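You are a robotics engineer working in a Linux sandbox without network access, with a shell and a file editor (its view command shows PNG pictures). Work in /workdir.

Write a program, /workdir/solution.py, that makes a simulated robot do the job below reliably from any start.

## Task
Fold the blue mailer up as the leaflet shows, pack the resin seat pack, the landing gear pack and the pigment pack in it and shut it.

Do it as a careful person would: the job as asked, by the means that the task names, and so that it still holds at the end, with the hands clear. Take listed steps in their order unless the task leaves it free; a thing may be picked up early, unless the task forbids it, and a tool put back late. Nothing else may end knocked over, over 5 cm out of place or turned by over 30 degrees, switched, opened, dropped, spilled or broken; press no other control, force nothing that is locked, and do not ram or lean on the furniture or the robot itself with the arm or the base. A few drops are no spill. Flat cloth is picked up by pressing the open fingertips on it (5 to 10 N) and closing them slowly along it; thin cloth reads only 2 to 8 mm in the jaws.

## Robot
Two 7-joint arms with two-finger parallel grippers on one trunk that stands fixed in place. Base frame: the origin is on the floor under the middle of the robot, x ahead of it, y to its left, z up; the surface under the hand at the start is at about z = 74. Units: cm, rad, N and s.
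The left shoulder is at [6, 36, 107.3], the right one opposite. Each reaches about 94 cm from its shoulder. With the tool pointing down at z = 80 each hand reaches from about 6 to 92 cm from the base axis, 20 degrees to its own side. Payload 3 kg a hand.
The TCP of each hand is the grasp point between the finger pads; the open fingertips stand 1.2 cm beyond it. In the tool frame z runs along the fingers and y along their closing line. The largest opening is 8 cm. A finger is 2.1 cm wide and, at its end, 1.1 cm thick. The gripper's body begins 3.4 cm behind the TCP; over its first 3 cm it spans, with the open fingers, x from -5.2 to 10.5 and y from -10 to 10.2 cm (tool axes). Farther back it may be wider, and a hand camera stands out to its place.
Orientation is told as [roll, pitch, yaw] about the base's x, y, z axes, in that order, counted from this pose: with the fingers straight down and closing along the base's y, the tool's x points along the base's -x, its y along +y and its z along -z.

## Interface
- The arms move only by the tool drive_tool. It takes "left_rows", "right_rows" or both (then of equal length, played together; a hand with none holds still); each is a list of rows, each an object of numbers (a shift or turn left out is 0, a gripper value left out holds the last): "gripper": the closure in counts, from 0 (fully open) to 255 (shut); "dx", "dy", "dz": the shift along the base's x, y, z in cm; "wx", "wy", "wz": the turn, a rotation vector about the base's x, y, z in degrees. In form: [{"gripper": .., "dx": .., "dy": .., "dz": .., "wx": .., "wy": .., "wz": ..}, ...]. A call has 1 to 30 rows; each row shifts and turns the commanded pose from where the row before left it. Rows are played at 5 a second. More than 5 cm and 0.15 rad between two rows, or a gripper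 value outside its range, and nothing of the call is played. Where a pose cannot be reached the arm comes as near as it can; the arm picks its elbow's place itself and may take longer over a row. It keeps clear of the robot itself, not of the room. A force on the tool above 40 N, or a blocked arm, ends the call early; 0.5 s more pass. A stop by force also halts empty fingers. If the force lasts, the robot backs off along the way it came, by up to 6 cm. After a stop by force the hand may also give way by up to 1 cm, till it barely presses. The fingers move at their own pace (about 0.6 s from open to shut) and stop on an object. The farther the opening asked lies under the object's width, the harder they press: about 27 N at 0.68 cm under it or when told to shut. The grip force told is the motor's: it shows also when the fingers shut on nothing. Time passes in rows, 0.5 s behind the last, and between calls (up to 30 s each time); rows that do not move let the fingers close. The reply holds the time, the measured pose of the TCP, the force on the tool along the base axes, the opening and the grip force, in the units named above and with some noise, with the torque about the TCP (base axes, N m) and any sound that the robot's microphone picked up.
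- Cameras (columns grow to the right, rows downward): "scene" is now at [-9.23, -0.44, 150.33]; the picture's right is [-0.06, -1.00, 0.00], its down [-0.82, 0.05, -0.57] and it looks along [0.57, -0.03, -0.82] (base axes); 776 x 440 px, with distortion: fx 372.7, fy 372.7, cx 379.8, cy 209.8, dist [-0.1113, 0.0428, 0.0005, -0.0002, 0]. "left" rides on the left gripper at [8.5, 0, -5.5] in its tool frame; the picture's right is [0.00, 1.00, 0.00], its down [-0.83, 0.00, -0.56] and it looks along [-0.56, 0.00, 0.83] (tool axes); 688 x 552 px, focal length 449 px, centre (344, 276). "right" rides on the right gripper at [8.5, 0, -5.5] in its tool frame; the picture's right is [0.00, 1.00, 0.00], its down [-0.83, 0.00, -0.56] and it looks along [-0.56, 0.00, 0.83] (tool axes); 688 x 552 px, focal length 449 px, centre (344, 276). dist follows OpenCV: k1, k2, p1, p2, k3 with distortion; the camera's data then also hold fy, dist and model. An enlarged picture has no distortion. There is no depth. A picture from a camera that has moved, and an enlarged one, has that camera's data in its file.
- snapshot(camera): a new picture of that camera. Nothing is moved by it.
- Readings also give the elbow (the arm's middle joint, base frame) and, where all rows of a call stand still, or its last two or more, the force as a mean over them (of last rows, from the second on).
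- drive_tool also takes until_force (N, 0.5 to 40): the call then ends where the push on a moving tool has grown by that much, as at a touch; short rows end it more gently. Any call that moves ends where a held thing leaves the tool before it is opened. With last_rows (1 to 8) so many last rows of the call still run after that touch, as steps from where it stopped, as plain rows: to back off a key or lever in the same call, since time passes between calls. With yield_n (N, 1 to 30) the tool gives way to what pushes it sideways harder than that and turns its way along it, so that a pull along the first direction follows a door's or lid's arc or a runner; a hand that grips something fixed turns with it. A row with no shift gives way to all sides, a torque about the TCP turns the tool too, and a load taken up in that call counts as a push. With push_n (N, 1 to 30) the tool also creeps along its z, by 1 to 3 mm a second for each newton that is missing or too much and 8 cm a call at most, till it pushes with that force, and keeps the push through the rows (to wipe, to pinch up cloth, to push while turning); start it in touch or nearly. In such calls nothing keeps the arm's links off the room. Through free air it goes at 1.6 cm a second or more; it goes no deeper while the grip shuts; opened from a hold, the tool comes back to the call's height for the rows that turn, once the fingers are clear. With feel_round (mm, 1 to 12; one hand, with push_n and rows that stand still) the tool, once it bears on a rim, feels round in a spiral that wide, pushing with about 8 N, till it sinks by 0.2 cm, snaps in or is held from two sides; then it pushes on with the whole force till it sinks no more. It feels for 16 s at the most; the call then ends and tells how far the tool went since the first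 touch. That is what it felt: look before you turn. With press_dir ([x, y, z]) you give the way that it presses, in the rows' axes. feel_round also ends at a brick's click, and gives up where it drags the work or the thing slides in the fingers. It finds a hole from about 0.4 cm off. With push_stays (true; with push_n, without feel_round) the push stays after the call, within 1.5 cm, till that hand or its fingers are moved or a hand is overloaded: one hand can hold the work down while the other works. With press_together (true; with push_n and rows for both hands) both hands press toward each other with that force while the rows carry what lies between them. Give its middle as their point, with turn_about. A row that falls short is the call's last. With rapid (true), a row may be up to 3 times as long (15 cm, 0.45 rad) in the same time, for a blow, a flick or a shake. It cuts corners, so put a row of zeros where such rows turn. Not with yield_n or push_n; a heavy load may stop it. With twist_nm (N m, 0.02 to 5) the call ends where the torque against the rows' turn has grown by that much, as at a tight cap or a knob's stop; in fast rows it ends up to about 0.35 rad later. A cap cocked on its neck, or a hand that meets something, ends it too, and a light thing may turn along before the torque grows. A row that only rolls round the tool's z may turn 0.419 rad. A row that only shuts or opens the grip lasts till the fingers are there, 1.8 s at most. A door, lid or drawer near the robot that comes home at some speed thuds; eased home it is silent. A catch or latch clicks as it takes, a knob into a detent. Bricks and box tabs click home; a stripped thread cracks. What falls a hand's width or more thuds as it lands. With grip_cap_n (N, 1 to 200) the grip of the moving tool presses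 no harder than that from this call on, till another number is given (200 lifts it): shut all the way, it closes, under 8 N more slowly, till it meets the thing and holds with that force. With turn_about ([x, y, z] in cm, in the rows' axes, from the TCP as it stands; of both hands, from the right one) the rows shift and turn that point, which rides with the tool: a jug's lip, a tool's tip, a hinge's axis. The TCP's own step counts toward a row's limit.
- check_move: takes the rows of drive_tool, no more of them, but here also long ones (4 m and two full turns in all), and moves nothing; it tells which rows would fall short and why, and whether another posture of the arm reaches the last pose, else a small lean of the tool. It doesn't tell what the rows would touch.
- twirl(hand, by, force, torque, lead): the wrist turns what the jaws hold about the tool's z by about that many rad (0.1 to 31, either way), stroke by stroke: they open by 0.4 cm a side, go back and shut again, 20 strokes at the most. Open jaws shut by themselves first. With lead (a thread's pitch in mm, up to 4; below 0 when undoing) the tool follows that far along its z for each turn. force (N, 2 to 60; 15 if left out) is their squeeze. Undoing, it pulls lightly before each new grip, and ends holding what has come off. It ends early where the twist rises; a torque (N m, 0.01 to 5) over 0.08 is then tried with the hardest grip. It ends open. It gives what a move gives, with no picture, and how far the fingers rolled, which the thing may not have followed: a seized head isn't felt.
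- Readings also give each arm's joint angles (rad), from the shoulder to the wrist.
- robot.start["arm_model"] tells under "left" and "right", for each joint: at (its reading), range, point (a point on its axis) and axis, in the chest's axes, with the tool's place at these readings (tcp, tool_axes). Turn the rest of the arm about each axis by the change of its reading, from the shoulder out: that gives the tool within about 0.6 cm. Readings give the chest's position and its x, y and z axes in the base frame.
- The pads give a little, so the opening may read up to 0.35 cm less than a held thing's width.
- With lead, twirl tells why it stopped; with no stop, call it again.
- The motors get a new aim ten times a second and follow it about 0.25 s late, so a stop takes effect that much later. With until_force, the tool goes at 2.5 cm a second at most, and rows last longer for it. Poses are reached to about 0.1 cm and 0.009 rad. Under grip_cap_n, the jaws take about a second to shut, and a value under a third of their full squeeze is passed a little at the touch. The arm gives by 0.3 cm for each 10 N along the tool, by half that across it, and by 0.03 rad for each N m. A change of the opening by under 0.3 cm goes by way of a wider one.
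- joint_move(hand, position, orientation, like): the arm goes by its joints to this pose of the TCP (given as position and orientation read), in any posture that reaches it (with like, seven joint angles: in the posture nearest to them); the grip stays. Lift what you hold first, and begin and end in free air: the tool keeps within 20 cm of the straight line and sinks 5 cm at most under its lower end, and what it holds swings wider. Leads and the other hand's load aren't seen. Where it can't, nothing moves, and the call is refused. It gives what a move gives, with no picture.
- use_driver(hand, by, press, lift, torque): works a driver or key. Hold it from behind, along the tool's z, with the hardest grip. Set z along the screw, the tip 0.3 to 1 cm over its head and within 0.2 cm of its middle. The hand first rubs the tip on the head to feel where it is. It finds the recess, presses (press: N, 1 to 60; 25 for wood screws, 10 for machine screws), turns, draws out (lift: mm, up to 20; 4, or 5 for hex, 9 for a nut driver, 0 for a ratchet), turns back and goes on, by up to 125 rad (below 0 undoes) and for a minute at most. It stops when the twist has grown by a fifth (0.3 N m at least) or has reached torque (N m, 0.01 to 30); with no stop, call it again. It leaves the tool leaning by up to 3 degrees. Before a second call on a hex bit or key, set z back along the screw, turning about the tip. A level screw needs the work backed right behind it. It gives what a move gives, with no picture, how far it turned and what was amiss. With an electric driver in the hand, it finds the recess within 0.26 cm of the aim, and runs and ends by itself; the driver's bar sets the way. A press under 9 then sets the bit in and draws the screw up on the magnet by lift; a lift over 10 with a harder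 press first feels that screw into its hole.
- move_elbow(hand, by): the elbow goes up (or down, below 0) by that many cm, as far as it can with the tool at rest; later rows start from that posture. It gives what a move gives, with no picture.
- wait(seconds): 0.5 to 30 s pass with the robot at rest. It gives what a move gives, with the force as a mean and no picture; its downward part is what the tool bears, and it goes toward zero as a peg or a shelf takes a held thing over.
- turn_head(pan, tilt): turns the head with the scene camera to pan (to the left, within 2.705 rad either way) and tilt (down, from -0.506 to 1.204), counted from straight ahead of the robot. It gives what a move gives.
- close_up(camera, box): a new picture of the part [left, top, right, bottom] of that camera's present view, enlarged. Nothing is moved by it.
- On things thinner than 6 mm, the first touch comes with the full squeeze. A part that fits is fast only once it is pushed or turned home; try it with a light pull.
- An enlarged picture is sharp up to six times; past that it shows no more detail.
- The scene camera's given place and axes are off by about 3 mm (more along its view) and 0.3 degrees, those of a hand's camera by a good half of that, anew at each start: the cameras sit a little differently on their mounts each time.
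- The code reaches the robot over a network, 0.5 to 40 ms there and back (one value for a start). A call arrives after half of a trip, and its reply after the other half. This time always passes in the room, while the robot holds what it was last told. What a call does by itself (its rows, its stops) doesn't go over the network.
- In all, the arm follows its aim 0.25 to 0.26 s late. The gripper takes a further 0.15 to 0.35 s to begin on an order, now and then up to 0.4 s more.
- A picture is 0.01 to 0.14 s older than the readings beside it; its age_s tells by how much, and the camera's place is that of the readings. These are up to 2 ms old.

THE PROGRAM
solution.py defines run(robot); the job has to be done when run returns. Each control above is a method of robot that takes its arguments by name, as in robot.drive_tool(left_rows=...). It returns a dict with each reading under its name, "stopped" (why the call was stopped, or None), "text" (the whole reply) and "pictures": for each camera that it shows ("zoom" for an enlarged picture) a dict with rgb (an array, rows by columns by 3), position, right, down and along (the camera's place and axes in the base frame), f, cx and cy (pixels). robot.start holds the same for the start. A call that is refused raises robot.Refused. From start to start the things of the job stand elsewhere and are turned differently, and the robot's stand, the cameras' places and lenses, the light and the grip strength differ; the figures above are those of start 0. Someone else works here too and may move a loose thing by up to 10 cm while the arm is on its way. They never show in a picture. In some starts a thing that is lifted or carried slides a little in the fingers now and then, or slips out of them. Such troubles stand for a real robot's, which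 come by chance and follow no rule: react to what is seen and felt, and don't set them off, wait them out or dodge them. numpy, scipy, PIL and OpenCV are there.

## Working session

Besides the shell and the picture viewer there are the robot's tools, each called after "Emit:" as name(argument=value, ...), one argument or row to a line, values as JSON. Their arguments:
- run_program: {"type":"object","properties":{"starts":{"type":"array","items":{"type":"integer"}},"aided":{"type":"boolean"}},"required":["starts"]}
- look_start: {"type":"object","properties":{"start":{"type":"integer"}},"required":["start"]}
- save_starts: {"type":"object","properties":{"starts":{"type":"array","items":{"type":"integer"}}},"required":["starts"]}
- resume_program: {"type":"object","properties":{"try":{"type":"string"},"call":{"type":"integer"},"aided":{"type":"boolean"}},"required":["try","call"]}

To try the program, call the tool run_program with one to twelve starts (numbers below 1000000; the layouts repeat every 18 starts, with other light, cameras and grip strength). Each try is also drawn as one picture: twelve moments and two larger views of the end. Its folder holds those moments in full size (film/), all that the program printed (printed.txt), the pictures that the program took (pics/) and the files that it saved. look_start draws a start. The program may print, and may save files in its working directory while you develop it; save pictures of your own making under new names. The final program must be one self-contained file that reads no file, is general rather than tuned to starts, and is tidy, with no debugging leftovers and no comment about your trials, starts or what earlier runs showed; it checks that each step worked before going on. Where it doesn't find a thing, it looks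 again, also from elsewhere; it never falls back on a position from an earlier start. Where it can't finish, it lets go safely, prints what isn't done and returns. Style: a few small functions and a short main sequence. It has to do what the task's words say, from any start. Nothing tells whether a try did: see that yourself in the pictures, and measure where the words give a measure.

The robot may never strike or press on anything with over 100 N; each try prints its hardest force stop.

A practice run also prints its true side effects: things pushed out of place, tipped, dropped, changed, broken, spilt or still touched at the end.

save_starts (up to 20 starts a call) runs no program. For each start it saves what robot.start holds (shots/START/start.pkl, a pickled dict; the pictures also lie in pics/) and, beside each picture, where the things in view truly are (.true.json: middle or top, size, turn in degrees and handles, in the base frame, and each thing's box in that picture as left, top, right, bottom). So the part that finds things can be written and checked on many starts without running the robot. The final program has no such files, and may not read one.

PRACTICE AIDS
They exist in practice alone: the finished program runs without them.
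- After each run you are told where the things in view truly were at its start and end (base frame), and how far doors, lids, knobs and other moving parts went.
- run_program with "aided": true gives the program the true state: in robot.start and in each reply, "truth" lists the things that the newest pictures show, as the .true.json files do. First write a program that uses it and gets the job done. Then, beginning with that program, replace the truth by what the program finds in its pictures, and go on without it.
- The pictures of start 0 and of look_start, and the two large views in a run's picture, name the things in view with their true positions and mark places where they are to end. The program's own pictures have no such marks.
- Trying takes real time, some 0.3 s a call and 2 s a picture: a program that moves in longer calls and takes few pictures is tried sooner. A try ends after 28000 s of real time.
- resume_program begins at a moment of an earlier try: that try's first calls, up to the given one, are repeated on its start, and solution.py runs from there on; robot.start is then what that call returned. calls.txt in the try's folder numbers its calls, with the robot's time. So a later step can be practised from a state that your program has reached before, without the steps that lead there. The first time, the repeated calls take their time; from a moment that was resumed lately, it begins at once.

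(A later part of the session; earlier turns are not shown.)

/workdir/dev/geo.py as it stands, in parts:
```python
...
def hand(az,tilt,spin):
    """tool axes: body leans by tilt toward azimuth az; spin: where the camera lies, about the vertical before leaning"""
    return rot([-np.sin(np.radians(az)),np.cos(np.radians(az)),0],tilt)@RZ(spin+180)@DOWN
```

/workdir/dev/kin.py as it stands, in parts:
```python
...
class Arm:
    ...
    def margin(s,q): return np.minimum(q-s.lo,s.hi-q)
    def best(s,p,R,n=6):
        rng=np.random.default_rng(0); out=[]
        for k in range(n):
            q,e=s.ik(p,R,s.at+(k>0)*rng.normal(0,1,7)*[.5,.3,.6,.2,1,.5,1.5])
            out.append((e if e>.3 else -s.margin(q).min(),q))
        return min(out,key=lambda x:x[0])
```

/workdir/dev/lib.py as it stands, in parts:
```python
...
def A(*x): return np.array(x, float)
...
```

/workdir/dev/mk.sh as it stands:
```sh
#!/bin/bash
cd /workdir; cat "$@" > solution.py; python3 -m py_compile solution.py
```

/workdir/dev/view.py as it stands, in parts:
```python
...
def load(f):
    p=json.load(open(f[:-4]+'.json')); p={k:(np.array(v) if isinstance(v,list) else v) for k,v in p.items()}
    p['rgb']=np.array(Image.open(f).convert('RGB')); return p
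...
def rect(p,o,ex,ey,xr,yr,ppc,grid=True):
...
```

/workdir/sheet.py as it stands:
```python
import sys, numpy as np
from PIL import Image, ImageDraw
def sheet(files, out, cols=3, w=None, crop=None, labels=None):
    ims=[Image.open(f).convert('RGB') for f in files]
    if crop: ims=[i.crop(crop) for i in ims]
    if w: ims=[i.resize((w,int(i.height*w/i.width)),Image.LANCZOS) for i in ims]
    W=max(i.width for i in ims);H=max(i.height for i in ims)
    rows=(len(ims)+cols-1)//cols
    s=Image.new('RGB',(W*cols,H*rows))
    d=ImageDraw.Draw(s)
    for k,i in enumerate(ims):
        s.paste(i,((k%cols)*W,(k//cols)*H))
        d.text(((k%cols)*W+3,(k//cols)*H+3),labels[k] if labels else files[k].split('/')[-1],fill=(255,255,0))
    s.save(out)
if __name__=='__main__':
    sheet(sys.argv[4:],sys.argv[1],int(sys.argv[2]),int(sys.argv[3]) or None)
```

View /workdir/pics/leaf.png

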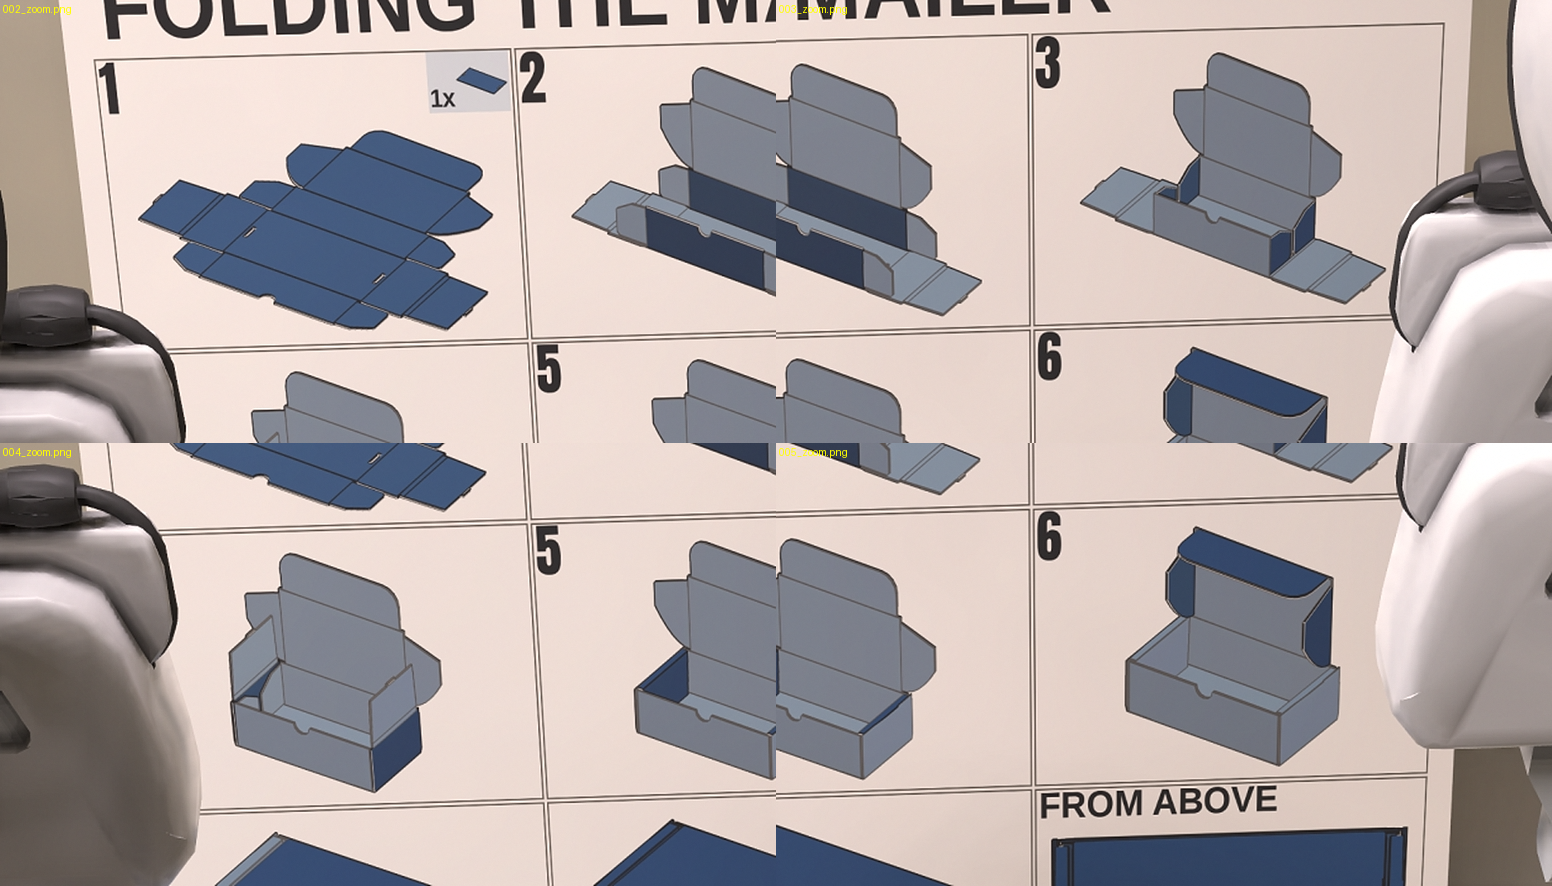

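```bash
cd /workdir; cat runs/013_start13/calls.txt | cut -c1-160 | head -80; cat runs/014_start13/log.txt; cat runs/014_start13/printed.txt; ls runs/014_start13/film
```

```text
1 3.1 s drive_tool
2 4.2 s drive_tool
3 6.3 s drive_tool
4 9.4 s drive_tool
5 10.3 s drive_tool
6 10.3 s snapshot
7 12.7 s drive_tool
8 13.6 s drive_tool
9 15.1 s drive_tool
10 16.3 s drive_tool
11 20.1 s drive_tool
12 21.5 s drive_tool
13 23.2 s drive_tool
14 23.2 s snapshot
15 25.4 s drive_tool
16 25.4 s snapshot
17 27.5 s drive_tool
18 27.5 s snapshot
19 29.7 s drive_tool
20 29.7 s snapshot
21 31.8 s drive_tool
22 31.8 s snapshot
23 34.0 s drive_tool
24 34.0 s snapshot
25 36.1 s drive_tool
26 36.1 s snapshot
27 38.3 s drive_tool
28 38.3 s snapshot
29 40.4 s drive_tool
30 40.5 s snapshot
31 42.6 s drive_tool
32 42.6 s snapshot
33 44.8 s drive_tool
34 44.8 s snapshot
35 46.9 s drive_tool
36 46.9 s snapshot
37 49.1 s drive_tool
38 49.1 s snapshot
39 51.2 s drive_tool
40 51.2 s snapshot
41 53.4 s drive_tool
42 53.4 s snapshot
43 55.5 s drive_tool
44 55.5 s snapshot
45 57.7 s drive_tool
46 57.7 s snapshot
47 59.9 s drive_tool
48 59.9 s snapshot
49 70.4 s wait
50 70.4 s snapshot
51 81.0 s wait
52 81.0 s snapshot
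53 83.9 s drive_tool
54 83.9 s snapshot
55 86.9 s drive_tool
56 86.9 s snapshot
57 89.0 s drive_tool
58 89.1 s snapshot
59 91.2 s drive_tool
60 91.2 s snapshot
61 93.3 s drive_tool
62 93.4 s snapshot
63 95.5 s drive_tool
64 95.5 s snapshot
65 97.7 s drive_tool
66 97.7 s snapshot
67 99.8 s drive_tool
68 99.8 s snapshot
69 102.0 s drive_tool
70 102.0 s snapshot
71 112.5 s wait
72 112.5 s snapshot
73 123.1 s wait
74 123.1 s snapshot
6 120 100.7 [49.0, 16.8, 74.1] -83.0 0 FL [-3.3  1.3 20.5] FR [-1.5  0.4  0.6] pL [-3.18 -7.96  4.27]
8 140 121.3 [49.1, 16.8, 74.1] -83.0 0 FL [-2.   0.9 19. ] FR [-1.8 -0.7  1.7] pL [-1.9  -8.02  3.33]
10 70 64.4 [49.1, 16.8, 74.1] -82.0 0 FL [-1.1  0.3 19.3] FR [-0.  -0.2  0.6] pL [-6.7  -7.97  4.41]
12 140 122.7 [49.1, 16.8, 74.1] -82.0 0 FL [-1.2  1.2 19.4] FR [-3.4 -1.1  1. ] pL [-1.77 -7.96  3.3 ]
14 155 137.3 [49.2, 16.8, 74.1] -82.0 0 FL [-0.1  0.7 18.6] FR [-5.5 -0.9  6. ] pL [-1.17 -7.89  2.56]
16 70 74.3 [49.2, 16.8, 74.1] -82.0 0 FL [-1.2 -0.  19. ] FR [ 1.1 -0.4 -0.2] pL [-6.8  -7.99  4.33]
18 155 136.0 [49.2, 16.8, 74.1] -82.0 0 FL [-0.5  0.2 19.4] FR [-4.4 -0.6  5.7] pL [-1.27 -7.95  2.56]
20 165 140.2 [49.2, 16.8, 74.1] -82.0 0 FL [-2.   1.1 21.5] FR [-6.5 -4.7 10.3] pL [-1.01 -7.94  2.37]
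  [3] stopped: stopped in row 3 (left hand): the force on the tool changed by as much as was asked; the commanded pose now lies on the row's line, as far along as the tool got
Traceback (most recent call last):
  File "solution.py", line 77, in run
    b.go(right=[arc(a) for a in np.linspace(last,th,int(abs(th-last)/8)+2)[1:]]+[arc(th)]*4,step=.8); show(th); last=th
    ~~~~^^^^^^^^^^^^^^^^^^^^^^^^^^^^^^^^^^^^^^^^^^^^^^^^^^^^^^^^^^^^^^^^^^^^^^^^^^^^^^^^^^^^^^^^^^^^
  File "solution.py", line 56, in go
    elif e>1.5 or a>.1: raise RuntimeError('call %d %s short by %.1f cm %.2f rad %s'%(s.n,h,e,a,s.last[h+'_joint angles']))
                        ^^^^^^^^^^^^^^^^^^^^^^^^^^^^^^^^^^^^^^^^^^^^^^^^^^^^^^^^^^^^^^^^^^^^^^^^^^^^^^^^^^^^^^^^^^^^^^^^^^^
RuntimeError: call 21 right short by 1.6 cm 0.10 rad [0.949, 0.618, -0.126, 2.114, -0.192, 0.272, 0.892]
00_0s.png
01_13s.png
02_21s.png
03_33s.png
04_46s.png
05_53s.png
06_72s.png
07_82s.png
08_95s.png
09_108s.png
10_117s.png
11_127s.png
```

```bash
cd /workdir
cat > dev/top.py <<'E'
import sys; sys.path.insert(0,'/workdir/dev')
from view import *
import glob
ims=[]
for s in range(18):
    p=load(glob.glob('/workdir/shots/%d/pics/*scene.png'%s)[0])
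    im=rect(p,[110,70,74],[0,-1,0],[-1,0,0],(0,130),(0,105),2.4,False).copy()
    for x in range(10,110,10): cv2.line(im,(0,int((110-x)*2.4)),(8,int((110-x)*2.4)),(255,255,0)); cv2.putText(im,str(x),(8,int((110-x)*2.4)+3),0,.3,(255,0,0))
    cv2.line(im,(168,0),(168,252),(255,255,0)); cv2.putText(im,str(s),(280,20),0,.6,(255,255,0),2)
    ims.append(im)
ims+= [ims[0]*0]*2
Image.fromarray(np.vstack([np.hstack(ims[i:i+5]) for i in range(0,20,5)])).save('/workdir/pics/s.png')
E
python3 dev/top.py
```

```text
(no output)
```

View /workdir/pics/s.png

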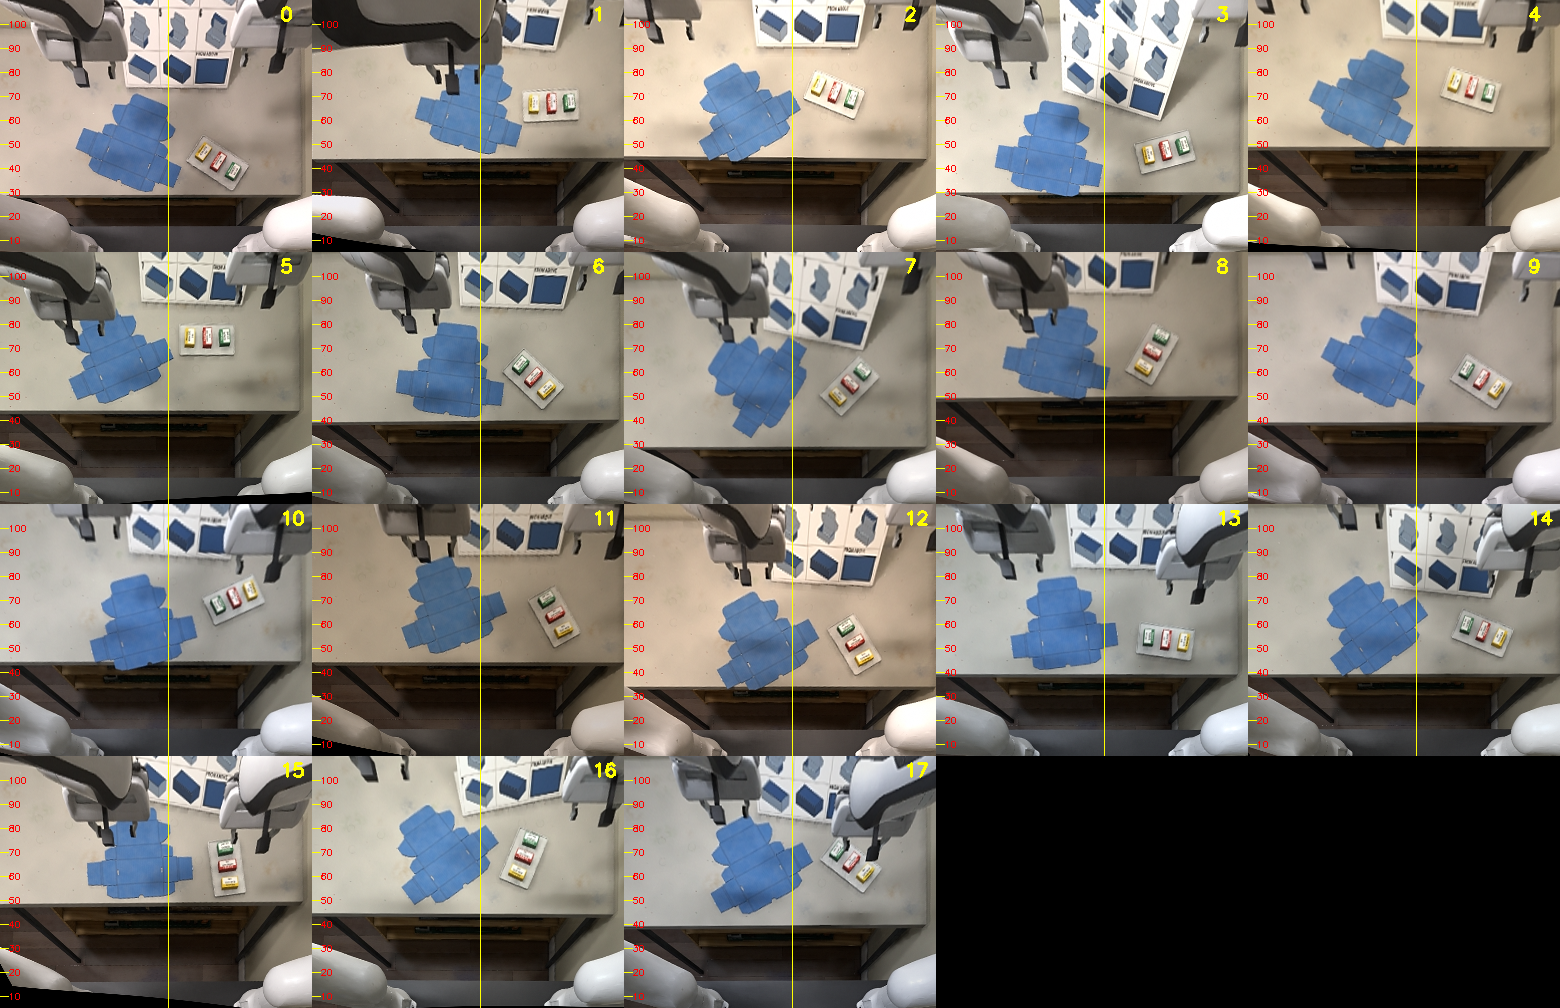

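```bash
cd /workdir/dev; cat > c1.py <<'E'
from geo import *; from kin import *
L,Rr=Arm('left'),Arm('right')
print(L.lo,L.hi,L.at);print(Rr.lo,Rr.hi,Rr.at)
def t(name,arm,p,R):
    out=[]
    for edge,y in ((29,15),(29,28),(40,20),(50,15),(50,28)):
        e,q=arm.best(A(edge+6.5,y,74)+p,R,4); out.append('%5.2f(j%d)'%(e,arm.margin(q).argmin()+1))
    print('%-22s'%name,*out,q.round(1))
t('rock R',Rr,A(-5.4,-3,1.5),hand(0,0,-90))
t('rock R tilt',Rr,A(-5.4,-3,1.5),hand(180,10,-90))
t('a L 0',L,A(22.5,8,2),hand(90,40,-90))
t('a L 90',L,A(6,8,18),hand(90,40,-90))
t('a L 0 camlow',L,A(22.5,8,2),hand(90,28,90))
t('hold L',L,A(2.5,4,1.5),hand(0,12,180))
for sp in (90,-90):
  for tl in (30,38): t('front R %d %d'%(sp,tl),Rr,A(-7.5,-6,2.5),hand(180,tl,sp))
t('front R 45 180',Rr,A(-10.5,-6,1),hand(180,45,180))
t('b L',L,A(19,0,14),hand(0,10,90))
t('b L2',L,A(5,0,19),hand(90,20,90))
t('b R2',Rr,A(8,-8,19),hand(-90,20,-90))
E
python3 c1.py; python3 - <<'E'
import json,glob
print({json.dumps([t['foot_top_z'] for t in json.load(open(f)) if t['name']=='blue mailer']) for f in glob.glob('/workdir/shots/*/pics/*scene.true.json')})
E
```

```text
[-2.86 -1.73 -2.86  0.1  -2.86 -0.58 -3.65] [2.86 1.73 2.86 3.04 2.86 3.12 2.08] [ 0.25 -0.23  0.13  2.46  0.04  0.91  0.35]
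[-2.86 -1.73 -2.86  0.1  -2.86 -0.58 -3.65] [2.86 1.73 2.86 3.04 2.86 3.12 2.08] [ 0.13 -0.17  0.1   2.41  0.02  0.9   0.21]
rock R                 -0.84(j4) -0.90(j2) -0.97(j2) -0.92(j2) -0.62(j2) [ 1.   1.1 -0.   1.1  0.1  0.9 -0.7]
rock R tilt            -0.85(j4) -0.90(j2) -0.98(j2) -0.94(j2) -0.66(j2) [ 0.8  1.1  0.2  1.3 -0.4  0.8 -0.4]
a L 0                  -0.90(j4) -0.95(j4) -0.92(j2) -0.65(j2) -0.62(j2) [-0.1  1.1 -0.1  1.2  0.8  1.1  1. ]
a L 90                 -0.27(j4) -0.31(j4) -0.60(j4) -0.94(j4) -1.00(j4) [ 0.1  0.4 -0.3  2.   0.9  1.1  0.8]
a L 0 camlow           -0.90(j4) -0.86(j4) -0.96(j2) -0.68(j2) -0.68(j2) [-0.1  1.   0.1  1.3  0.5  1.  -2. ]
hold L                 -0.37(j4) -0.27(j4) -0.65(j4) -1.05(j4) -0.98(j4) [ 0.7  0.7 -0.6  2.1  0.6  0.8 -0.3]
front R 90 30          -0.74(j4) -1.00(j2) -1.02(j4) -0.96(j7) -0.78(j7) [ 0.8  0.9  0.3  1.6 -1.2  0.7 -2.9]
front R 90 38          -0.74(j4) -0.98(j2) -1.02(j4) -1.03(j6) -0.82(j2) [ 0.9  0.9  0.1  1.6 -1.3  0.7 -2.7]
front R -90 30         -0.74(j4) -0.97(j2) -1.02(j4) -1.02(j2) -0.82(j2) [ 0.8  0.9  0.2  1.6 -1.1  0.6  0.2]
front R -90 38         -0.74(j4) -0.97(j2) -1.02(j4) -1.03(j2) -0.82(j2) [ 0.9  0.9  0.1  1.6 -1.3  0.7  0.4]
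front R 45 180         -0.43(j2) -0.34(j2) -0.44(j2) -0.36(j2) -0.20(j7) [ 1.6  1.1 -0.7  1.7 -0.6  0.3  1.9]
b L                    -0.87(j4) -0.80(j4) -1.20(j2) -0.84(j2) -0.94(j2) [ 0.1  0.8  0.1  1.4 -0.   1.2 -1.4]
b L2                   -0.27(j4) -0.20(j4) -0.56(j4) -0.94(j4) -0.89(j4) [ 0.7  0.3 -0.6  2.2  0.7  0.9 -2. ]
b R2                   -0.74(j4) -1.12(j2) -1.17(j4) -1.12(j2) -0.84(j2) [ 0.6  0.9  0.1  1.2  0.2  0.9 -1. ]Traceback (most recent call last):
  File "<stdin>", line 2, in <module>
TypeError: string indices must be integers, not 'str'
```

```bash
cd /workdir; python3 - <<'E'
import json,glob
d=json.load(open(glob.glob('/workdir/shots/0/pics/*scene.true.json')[0])); print(d.keys())
print({json.dumps([t['foot_top_z'] for t in json.load(open(f))['things'] if t['name']=='blue mailer']) for f in glob.glob('/workdir/shots/*/pics/*scene.true.json')})
E
cat > dev/core.py <<'E'
import numpy as np
import cv2
from scipy.spatial.transform import Rotation

TABLE = 74.0
SIDE = {"left": 1, "right": -1}
OTHER = {"left": "right", "right": "left"}
DOWN = np.diag([-1.0, 1.0, -1.0])


class Failed(Exception):
    """A step did not work."""


# ---------------------------------------------------------------- poses
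# A pose is [x, y, z, lean toward x, lean toward y, yaw], in cm and degrees.

def vec(*values):
    return np.array(values, float)


def turn_z(degrees):
    return Rotation.from_euler("z", degrees, degrees=True).as_matrix()


def axes(pose):
    lean = Rotation.from_rotvec([-pose[4], pose[3], 0], degrees=True).as_matrix()
    return lean @ turn_z(pose[5]) @ DOWN


def pose_of(point, lean=(0, 0), yaw=0, tip=(0, 0, 1.2)):
    """The pose that puts the tool's point `tip` at `point`."""
    pose = vec(*point, *lean, yaw)
    pose[:3] -= axes(pose) @ tip
    return pose


def closure(opening):
    return float(np.clip(255 * (1 - opening / 8), 0, 255))


class Frame:
    """A level frame on the table; with side -1 it is mirrored left to right."""

    def __init__(self, x, y, yaw, side=1):
        self.origin, self.yaw, self.side = vec(x, y, TABLE), yaw, side
        self.axes = turn_z(yaw) @ np.diag([1, side, 1])

    def mirrored(self, hand):
        return Frame(*self.origin[:2], self.yaw, SIDE[hand])

    def point(self, *local):
        return self.origin + self.axes @ local

    def local(self, point):
        return (point - self.origin) @ self.axes

    def pose(self, point, lean=(0, 0), yaw=0, tip=(0, 0, 1.2)):
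        return pose_of(self.point(*point), self.axes[:2, :2] @ lean,
                       self.yaw + self.side * yaw, vec(*tip) * [1, self.side, 1])


def raised(pose, height):
    return pose + [0, 0, height, 0, 0, 0]


# ---------------------------------------------------------------- arms

class Arms:
    """Drives the hands through absolute poses and keeps the latest readings."""

    def __init__(self, robot):
        self.robot, self.reading = robot, robot.start
        self.aim = {hand: self.pose(hand) for hand in SIDE}

    def call(self, name, **arguments):
        reply = getattr(self.robot, name)(**arguments)
        if "left_position" in reply:
            self.reading = reply
        return reply

    def pose(self, hand):
        turn = Rotation.from_euler("xyz", self.reading[hand + "_orientation"])
        up = turn.apply([0, 0, 1])
        lean = up[:2] / np.sinc(np.arccos(min(up[2], 1)) / np.pi)
        spin = Rotation.from_rotvec([lean[1], -lean[0], 0]) * turn
        return vec(*self.reading[hand + "_position"], *np.degrees(lean), spin.as_rotvec(degrees=True)[2])

    def force(self, hand):
        return vec(*self.reading[hand + "_force"])

    def width(self, hand):
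        return self.reading[hand + "_width"]

    def move(self, paths, step=4.0, opening=None, still=0, **options):
        """Play a list of poses (or one pose) for each hand; tells whether the move was stopped."""
        paths = {hand: np.vstack([self.aim[hand], path]) for hand, path in paths.items()}
        legs = np.abs([np.diff(path, axis=0) for path in paths.values()])
        sizes = np.maximum(np.linalg.norm(legs[..., :3], axis=2) / step,
                           np.linalg.norm(legs[..., 3:], axis=2) / min(8.0, 4 * step)).max(axis=0)
        times = np.concatenate([[0]] + [leg + np.arange(1, count + 1) / count for leg, count
                                        in enumerate(np.maximum(1, np.ceil(sizes - 1e-6)))])
        times = np.append(times, [times[-1]] * still)
        dense = {hand: np.column_stack([np.interp(times, np.arange(len(path)), column) for column in path.T])
                 for hand, path in paths.items()}
        for first in range(0, len(times) - 1, 30):
            parts = {hand: poses[first:first + 31] for hand, poses in dense.items()}
            rows = {hand + "_rows": self.rows(poses, opening) for hand, poses in parts.items()}
            stopped = self.call("drive_tool", **rows, **options)["stopped"]
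            for hand, poses in parts.items():
                self.aim[hand] = self.pose(hand) if stopped else poses[-1]
            if stopped:
                if "until_force" not in options:
                    raise Failed("a move was stopped: " + stopped)
                return True
        for hand in paths:
            miss = self.pose(hand) - self.aim[hand]
            if np.linalg.norm(miss[:3]) > 1.6 or np.linalg.norm(miss[3:]) > 7:
                self.aim[hand] = self.pose(hand)
                raise Failed("the %s hand fell short of its pose %s" % (hand, miss.round(1)))
        return False

    @staticmethod
    def rows(poses, opening):
        rows = []
        for before, after in zip(poses, poses[1:]):
            turn = Rotation.from_matrix(axes(after) @ axes(before).T).as_rotvec(degrees=True)
            rows.append(dict(zip(("dx", "dy", "dz", "wx", "wy", "wz"), map(float, [*(after - before)[:3], *turn]))))
            if opening is not None:
                rows[-1]["gripper"] = closure(opening)
        return rows

    def go(self, hand, *poses, **options):
        return self.move({hand: np.array(poses)}, **options)

    def grip(self, hand, opening, **options):
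        self.go(hand, self.aim[hand], opening=opening, **options)

    def rise(self, hand, height):
        if self.aim[hand][2] < TABLE + height:
            self.go(hand, raised(self.aim[hand], TABLE + height - self.aim[hand][2]))

    def fly(self, hand, *poses, height=14, opening=None):
        """Go to the first pose by way of free air above it, then on through the others."""
        level = max(TABLE + height, poses[0][2])
        start = raised(self.aim[hand], max(0, level - self.aim[hand][2]))
        self.go(hand, start, raised(poses[0], level - poses[0][2]), *poses, opening=opening)

    def touch_down(self, hand, reach=2.0):
        if not self.go(hand, raised(self.aim[hand], -reach), step=0.3, until_force=4):
            raise Failed("the %s hand found nothing to bear on" % hand)

    def bear(self, hand, newtons):
        """From a touch, press down with about this force and keep it."""
        for _ in range(4):
            missing = newtons - self.force(hand)[2]
            if abs(missing) < 0.15 * newtons + 1:
                return
            self.go(hand, raised(self.aim[hand], -0.03 * missing), step=0.3, still=2)
E
cat > dev/dbg.py <<'E'


LOG = open('log.txt', 'w')
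np.set_printoptions(precision=2, suppress=True, linewidth=200)
TRUTH = {}
NCALL = [0]
_call = Arms.call
def _counted(self, name, **k):
    NCALL[0] += 1
    r = _call(self, name, **k)
    for t in r.get('truth') or []: TRUTH[t['name']] = t
    return r
Arms.call = _counted
def log(*a): print(NCALL[0], *a, file=LOG, flush=True)
SHORT = {'front wall':'F','back wall':'B','lid':'lid','outer wall':'o','wall top':'t','inner wall':'i','front ear':'fe','back ear':'be','lid wing':'w'}
def angles(names=None):
    out = []
    for k, t in TRUTH.items():
        if 'now' in t and (names is None or k in names) and abs(t['now']) > 1.5:
            k = k.replace('blue mailer ', ''); s = ''
            for p in ('left ', 'right '):
                if k.startswith(p): s = p[0].upper(); k = k[len(p):]
            out.append('%s%s=%d' % (s, SHORT.get(k, k), round(t['now'])))
    return ' '.join(sorted(out))
def show(arms, tag, cam='scene'):
    r = arms.call('snapshot', camera=cam); m = TRUTH.get('blue mailer')
    seen = [t['name'] for t in r.get('truth') or []]
    log(tag, '|', angles(seen), '|', *((m['centre'], m['yaw'], m['tilt']) if 'blue mailer' in seen else ()), 'FL', arms.force('left').round(0), 'FR', arms.force('right').round(0), 'w %.2f %.2f' % (arms.width('left'), arms.width('right')))
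def true_box(arms):
    arms.call('snapshot', camera='scene'); m = TRUTH['blue mailer']
    t = TRUTH.get('blue mailer front wall')
    yaw = (m['yaw'] + 90 + 90) % 180 - 90
    return Frame(*m['centre'][:2], yaw)
E
cat > dev/m1.py <<'E'
def run(robot):
    arms = Arms(robot); edge = 39.3
    box = true_box(arms)
    # pull to the edge
    goal = Frame(edge + 6.5, box.origin[1], 0)
    def pull(f, h, x, z): return f.mirrored(h).pose((x, 19, z), tip=(-.9, 0, 1.2), yaw=0) + 0
    def pull(f, h, x, z): return f.mirrored(h).pose((x, 19, z), tip=(.9, 0, 1.2))
    arms.move({h: [pull(box, h, 5.6, 12), pull(box, h, 5.6, 1.2)] for h in SIDE}, opening=0)
    z = {}
    for h in SIDE:
        arms.touch_down(h); arms.bear(h, 2.5); z[h] = arms.aim[h][2] - 1.2 - TABLE; log(h, z[h], arms.pose(h), arms.force(h))
    arms.move({h: pull(goal, h, 4.7, z[h]) for h in SIDE}, step=.6); show(arms, 'pulled')
    arms.move({h: [pull(goal, h, 5.5, 1), pull(goal, h, 5.5, 14)] for h in SIDE})
    box = true_box(arms)
    # rock
    e = edge - box.origin[0]
    def rock(a, z=0.3): return box.pose((e, -2, z), lean=(-a, 0), yaw=90, tip=(0, e + 5.35, 1.2))
    arms.fly('right', rock(0, 1.5), opening=8); arms.touch_down('right'); arms.bear('right', 20); show(arms, 'held')
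    z = arms.aim['right'][2] - 1.2 - TABLE; log(z)
    arms.go('right', rock(0, z + .3), rock(5, z + .3), step=1); show(arms, 'rock5')
    arms.go('right', rock(10, z + .3), step=1); show(arms, 'rock10')
    log(TRUTH['blue mailer lid'])
    def lid(a, y=6.3, r=17.3, back=0): 
        a = np.radians(a)
        return box.pose((5.15 + r * np.cos(a), y, .15 + r * np.sin(a)), lean=(0, 40), yaw=90, tip=(.9, 0, 1.2))
    arms.fly('left', lid(6, 10.5), opening=0); arms.go('left', lid(6), step=1); show(arms, 'under')
    arms.go('right', rock(0, z + .3), rock(0, z), step=1); show(arms, 'flat')
    last = 6
    for a in (20, 45, 70, 85):
        arms.go('left', *[lid(b) for b in np.linspace(last, a, 6)[1:]], step=1.5); show(arms, 'lid%d' % a); last = a
    arms.go('left', *[lid(b) for b in np.linspace(last, 30, 6)[1:]], lid(30, 12), step=2); show(arms, 'done')
E
dev/mk.sh dev/core.py dev/dbg.py dev/m1.py
```

```text
dict_keys(['time_s', 'things'])
{'[[74.0, 74.3]]'}
```

Emit:
run_program(
  starts=[13],
  aided=true,
)

```text
start 13: the program crashed; ended at 27 s after 21 calls; force stops 0; side effects: mailer is still touched; picture: runs/015_start13/film.png
truly, at the start (base frame, cm): blue mailer middle [53.3, 16.5, 74.1], turned -83.0 degrees; resin seat pack middle [51.8, -32.4, 75.2], turned 169.0 degrees; blue mailer inside top [53.7, 16.5, 74.3], turned -83.0 degrees; landing gear pack middle [52.7, -25.3, 75.2], turned 172.0 degrees; pigment pack middle [53.7, -18.2, 75.2], turned 175.0 degrees; spares tray middle [52.7, -25.3, 74.4], turned 172.0 degrees; blue mailer left outer wall middle [51.7, 29.1, 74.1], turned to -0.0 degrees (shut 90.0, open 0.0); blue mailer front wall middle [45.4, 15.4, 74.1], turned to 0.0 degrees (shut 90.0, open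 0.0); blue mailer left front ear middle [44.0, 27.1, 74.1], turned to -0.0 degrees (shut 90.0, open 0.0); blue mailer left wall top middle [51.3, 32.3, 74.1], turned to -0.0 degrees (shut 90.0, open 0.0); blue mailer left back ear middle [59.7, 29.1, 74.1], turned to 0.0 degrees (shut 90.0, open 0.0); blue mailer back wall middle [61.3, 17.5, 74.1], turned to -0.0 degrees (shut 90.0, open 0.0); blue mailer left inner wall middle [50.9, 35.5, 74.1], turned to -0.0 degrees (shut 90.0, open 0.0); blue mailer right inner wall middle [55.8, -2.5, 74.1], turned to -0.0 degrees (shut 90.0, open 0.0); blue mailer right front ear middle [47.0, 3.8, 74.1], turned to -0.0 degrees (shut 90.0, open 0.0); blue mailer right outer wall middle [55.0, 3.8, 74.1], turned to -0.0 degrees (shut 90.0, open 0.0)
truly, at the end (base frame, cm): blue mailer middle [45.5, 16.7, 74.1], turned -90.0 degrees; resin seat pack middle [51.8, -32.4, 75.2], turned 169.0 degrees; blue mailer inside top [45.9, 16.7, 74.3], turned -90.0 degrees; landing gear pack middle [52.7, -25.3, 75.2], turned 172.0 degrees; pigment pack middle [53.7, -18.2, 75.2], turned 175.0 degrees; blue mailer front wall middle [37.5, 16.7, 74.1], turned to 0.0 degrees (shut 90.0, open 0.0); blue mailer right front ear middle [37.6, 4.9, 74.2], turned to 0.0 degrees (shut 90.0, open 0.0); blue mailer right outer wall middle [45.5, 3.9, 74.2], turned to 0.0 degrees (shut 90.0, open 0.0); blue mailer left front ear middle [37.6, 28.4, 74.2], turned to 0.0 degrees (shut 90.0, open 0.0); blue mailer back wall middle [53.6, 16.7, 74.1], turned to -0.0 degrees (shut 90.0, open 0.0); blue mailer right wall top middle [45.5, 0.7, 74.2], turned to -0.0 degrees (shut 90.0, open 0.0); blue mailer left outer wall middle [45.5, 29.4, 74.2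], turned to 0.0 degrees (shut 90.0, open 0.0); blue mailer left inner wall middle [45.5, 35.8, 74.2], turned to 0.0 degrees (shut 90.0, open 0.0); blue mailer left back ear middle [53.4, 28.4, 74.2], turned to 0.0 degrees (shut 90.0, open 0.0); blue mailer left wall top middle [45.5, 32.7, 74.2], turned to -0.0 degrees (shut 90.0, open 0.0); blue mailer right back ear middle [53.4, 4.9, 74.2], turned to 0.0 degrees (shut 90.0, open 0.0)
truly, parts that move: blue mailer left outer wall turns from 90 (shut) to 0 (open) degrees: -0 at the start, -0 to -0 on the way, 0 at the end; blue mailer front wall turns from 90 (shut) to 0 (open) degrees: 0 at the start, 0 to 0 on the way, 0 at the end; blue mailer left front ear turns from 90 (shut) to 0 (open) degrees: -0 at the start, -0 to -0 on the way, 0 at the end; blue mailer left wall top turns from 90 (shut) to 0 (open) degrees: -0 at the start, -0 to -0 on the way, -0 at the end; blue mailer left back ear turns from 90 (shut) to 0 (open) degrees: 0 at the start, 0 to 0 on the way, 0 at the end; blue mailer back wall turns from 90 (shut) to 0 (open) degrees: -0 at the start, -0 to -0 on the way, -0 at the end; blue mailer left inner wall turns from 90 (shut) to 0 (open) degrees: -0 at the start, -0 to -0 on the way, 0 at the end; blue mailer right inner wall turns from 90 (shut) to 0 (open) degrees: -0 at the start, -0 to -0 on the way, 0 at the end
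Traceback (most recent call last):
  File "solution.py", line 214, in run
    log(TRUTH['blue mailer lid'])
        ~~~~~^^^^^^^^^^^^^^^^^^^
KeyError: 'blue mailer lid'
```

```bash
cd /workdir; d=$(ls -d runs/*|tail -1); cat $d/log.txt; ls $d/pics | grep png | tr '\n' ' '
```

```text
4 left -0.07100000000001216 [57.43 36.16 75.21 -0.14  0.21  6.82] [-0.3  0.3  3.3]
8 right -0.21700000000001296 [61.94 -1.89 75.19  0.01 -0.11  6.82] [3.2 0.5 2.6]
10 pulled |  | [45.6, 16.7, 74.2] -90.0 0 FL [1. 1. 3.] FR [ 2. -0.  3.] w 0.01 0.00
17 held |  | [45.6, 16.8, 74.1] -90.0 0 FL [-0. -0. -0.] FR [-4. -4. 17.] w 0.01 7.97
17 -0.5769999999999982
19 rock5 |  | [45.6, 16.7, 74.1] -90.0 0 FL [-1. -0. -1.] FR [0. 2. 6.] w 0.01 8.01
21 rock10 |  | [45.5, 16.7, 74.1] -90.0 0 FL [-0.  0. -1.] FR [1. 0. 1.] w 0.01 8.01
000_left.png 000_right.png 000_scene.png 001_scene.png 012_scene.png 014_scene.png 020_scene.png 022_scene.png 024_scene.png 
```

```bash
cd /workdir; cat > dev/m1.py <<'E'
def run(robot):
    arms = Arms(robot); edge = 39.3
    box = true_box(arms)
    e = edge - box.origin[0]
    def rock(a, z=0.3): return box.pose((e, -2, z), lean=(-a, 0), yaw=90, tip=(0, -e - 5.35, 1.2))
    arms.fly('right', rock(0, 1.5), opening=8); arms.touch_down('right'); arms.bear('right', 20); show(arms, 'held')
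    z = arms.aim['right'][2] - 1.2 - TABLE; log(z)
    arms.go('right', rock(0, z + .3), rock(5, z + .3), step=1); show(arms, 'rock5')
    arms.go('right', rock(10, z + .3), step=1); show(arms, 'rock10')
    log(TRUTH.get('blue mailer back wall'))
    def lid(a, y=6.3, r=17.3, back=0): 
        a = np.radians(a)
        return box.pose((5.15 + r * np.cos(a), y, .15 + r * np.sin(a)), lean=(0, 40), yaw=90, tip=(.9, 0, 1.2))
    arms.fly('left', lid(9, 10.5), opening=0); arms.go('left', lid(9), step=1); show(arms, 'under')
    arms.go('right', rock(0, z + .3), rock(0, z), step=1); show(arms, 'flat')
    last = 9
    for a in (20, 45, 70, 85):
        arms.go('left', *[lid(b) for b in np.linspace(last, a, 6)[1:]], step=1.5); show(arms, 'lid%d' % a); last = a
    arms.go('left', *[lid(b) for b in np.linspace(last, 30, 6)[1:]], lid(30, 12), step=2); show(arms, 'done')
E
dev/mk.sh dev/core.py dev/dbg.py dev/m1.py
cat > dev/s.py <<'E'
# contact sheet of the last run's pictures: s.py camera crop(l,t,r,b) cols width [first last]
import sys,glob; sys.path.insert(0,'/workdir')
from sheet import sheet
d=sorted(glob.glob('/workdir/runs/*'))[-1]
a=sys.argv[1:]; f=sorted(glob.glob(d+'/pics/*_%s.png'%a[0]))
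f=[x for x in f if '/000_' not in x]
if len(a)>4: f=eval('f[%s]'%a[4])
sheet(f,'/workdir/pics/s.png',int(a[2]),int(a[3]),eval(a[1]))
E
```

```text
(no output)
```

Emit:
resume_program(
  try="015_start13",
  call=11,
  aided=true,
)

```text
start 13: the program ran to its end; ended at 45 s after 25 calls; force stops 0; side effects: mailer is still touched; mailer front is still touched; picture: runs/016_start13/film.png
truly, at the start (base frame, cm): blue mailer middle [53.3, 16.5, 74.1], turned -83.0 degrees; resin seat pack middle [51.8, -32.4, 75.2], turned 169.0 degrees; blue mailer inside top [53.7, 16.5, 74.3], turned -83.0 degrees; landing gear pack middle [52.7, -25.3, 75.2], turned 172.0 degrees; pigment pack middle [53.7, -18.2, 75.2], turned 175.0 degrees; spares tray middle [52.7, -25.3, 74.4], turned 172.0 degrees; blue mailer left outer wall middle [51.7, 29.1, 74.1], turned to -0.0 degrees (shut 90.0, open 0.0); blue mailer front wall middle [45.4, 15.4, 74.1], turned to 0.0 degrees (shut 90.0, open 0.0); blue mailer left front ear middle [44.0, 27.1, 74.1], turned to -0.0 degrees (shut 90.0, open 0.0); blue mailer left wall top middle [51.3, 32.3, 74.1], turned to -0.0 degrees (shut 90.0, open 0.0); blue mailer left back ear middle [59.7, 29.1, 74.1], turned to 0.0 degrees (shut 90.0, open 0.0); blue mailer back wall middle [61.3, 17.5, 74.1], turned to -0.0 degrees (shut 90.0, open 0.0); blue mailer left inner wall middle [50.9, 35.5, 74.1], turned to -0.0 degrees (shut 90.0, open 0.0); blue mailer right inner wall middle [55.8, -2.5, 74.1], turned to -0.0 degrees (shut 90.0, open 0.0); blue mailer right front ear middle [47.0, 3.8, 74.1], turned to -0.0 degrees (shut 90.0, open 0.0); blue mailer right outer wall middle [55.0, 3.8, 74.1],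 turned to -0.0 degrees (shut 90.0, open 0.0)
truly, at the end (base frame, cm): blue mailer middle [45.8, 16.1, 74.2], turned -97.0 degrees; resin seat pack middle [51.8, -32.4, 75.2], turned 169.0 degrees; blue mailer inside top [46.2, 16.0, 74.3], turned -97.0 degrees; landing gear pack middle [52.7, -25.3, 75.2], turned 172.0 degrees; pigment pack middle [53.7, -18.2, 75.2], turned 175.0 degrees; blue mailer front wall middle [37.9, 17.1, 74.1], turned to -1.6 degrees (shut 90.0, open 0.0); blue mailer left lid wing middle [61.1, 25.1, 80.3], turned to 0.0 degrees (shut 90.0, open 0.0); blue mailer right front ear middle [36.5, 5.4, 74.1], turned to 0.2 degrees (shut 90.0, open 0.0); blue mailer right outer wall middle [44.3, 3.4, 74.2], turned to 1.0 degrees (shut 90.0, open 0.0); blue mailer back wall middle [53.3, 15.2, 75.8], turned to 34.3 degrees (shut 90.0, open 0.0); blue mailer left back ear middle [54.6, 26.8, 75.8], turned to 0.0 degrees (shut 90.0, open 0.0); blue mailer left front ear middle [39.4, 28.7, 74.1], turned to 0.2 degrees (shut 90.0, open 0.0); blue mailer right wall top middle [43.9, 0.2, 74.2], turned to 0.0 degrees (shut 90.0, open 0.0); blue mailer left outer wall middle [47.4, 28.7, 74.2], turned to -0.2 degrees (shut 90.0, open 0.0); blue mailer right back ear middle [51.8, 3.5, 75.7], turned to 0.0 degrees (shut 90.0, open 0.0); blue mailer tuck flap middle [65.9, 13.6, 84.6], turned to 1.0 degrees (shut 90.0, open 0.0)
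truly, parts that move: blue mailer left outer wall turns from 90 (shut) to 0 (open) degrees: -0 at the start, -0.2 to -0 on the way, -0.2 at the end; blue mailer front wall turns from 90 (shut) to 0 (open) degrees: 0 at the start, -7.9 to 0 on the way, -1.6 at the end; blue mailer left front ear turns from 90 (shut) to 0 (open) degrees: -0 at the start, -0 to 0.2 on the way, 0.2 at the end; blue mailer left wall top turns from 90 (shut) to 0 (open) degrees: -0 at the start, -0 to -0 on the way, -0 at the end; blue mailer left back ear turns from 90 (shut) to 0 (open) degrees: 0 at the start, 0 to 0 on the way, 0 at the end; blue mailer back wall turns from 90 (shut) to 0 (open) degrees: -0 at the start, -0.6 to 85.5 on the way, 34.3 at the end; blue mailer left inner wall turns from 90 (shut) to 0 (open) degrees: -0 at the start, -0 to -0 on the way, 0 at the end; blue mailer right inner wall turns from 90 (shut) to 0 (open) degrees: -0 at the start, -0 to -0 on the way, 0 at the end
```

```bash
cd /workdir; d=$(ls -d runs/*|tail -1); cat $d/log.txt; python3 dev/s.py scene "(230,110,470,290)" 4 380 1:
```

```text
6 held | F=-2 | [45.6, 16.8, 74.2] -90.0 0 FL [1. 0. 0.] FR [-2. -6. 18.] w 0.01 7.99
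6 -0.5759999999999934
8 rock5 | F=-8 | [45.7, 17.0, 74.3] -90.0 1 FL [ 0.  0. -0.] FR [1. 0. 5.] w 0.01 8.00
10 rock10 | F=-8 | [45.6, 17.0, 74.9] -90.0 6 FL [0. 0. 2.] FR [-1. -0.  7.] w 0.01 8.00
10 {'name': 'blue mailer back wall', 'centre': [53.6, 17.0, 75.7], 'moves': 'turns', 'axis': [0.0, -1.0, 0.0], 'pivot': [50.7, 17.0, 75.4], 'now': -0.0, 'shut_open': [90.0, 0.0]}
13 under | F=-7 | [45.3, 16.3, 74.9] -94.0 6 FL [2. 2. 1.] FR [-3. -1.  6.] w 0.01 8.00
15 flat | B=7 lid=5 | [45.4, 16.3, 74.2] -94.0 0 FL [ 3.  2. -0.] FR [-7. -4. 17.] w 0.01 7.91
17 lid20 | B=15 lid=11 | [45.4, 16.3, 74.2] -94.0 0 FL [ 2.  1. -1.] FR [-6. -4. 15.] w 0.01 7.91
19 lid45 | B=42 F=-2 lid=11 | [45.6, 16.2, 74.2] -95.0 0 FL [ 0.  2. -3.] FR [-3. -3. 15.] w 0.01 7.95
21 lid70 | B=71 F=-2 lid=9 | [45.8, 16.1, 74.2] -97.0 0 FL [ 2.  4. -4.] FR [ 2. -6. 15.] w 0.01 8.03
23 lid85 | B=86 F=-3 lid=9 | [45.8, 16.1, 74.4] -97.0 1 FL [ 3.  6. -4.] FR [-2. -8. 19.] w 0.01 8.03
25 done | B=34 F=-2 | [45.8, 16.1, 74.2] -97.0 0 FL [ 0. -1.  0.] FR [ 2. -6. 16.] w 0.01 8.03
```

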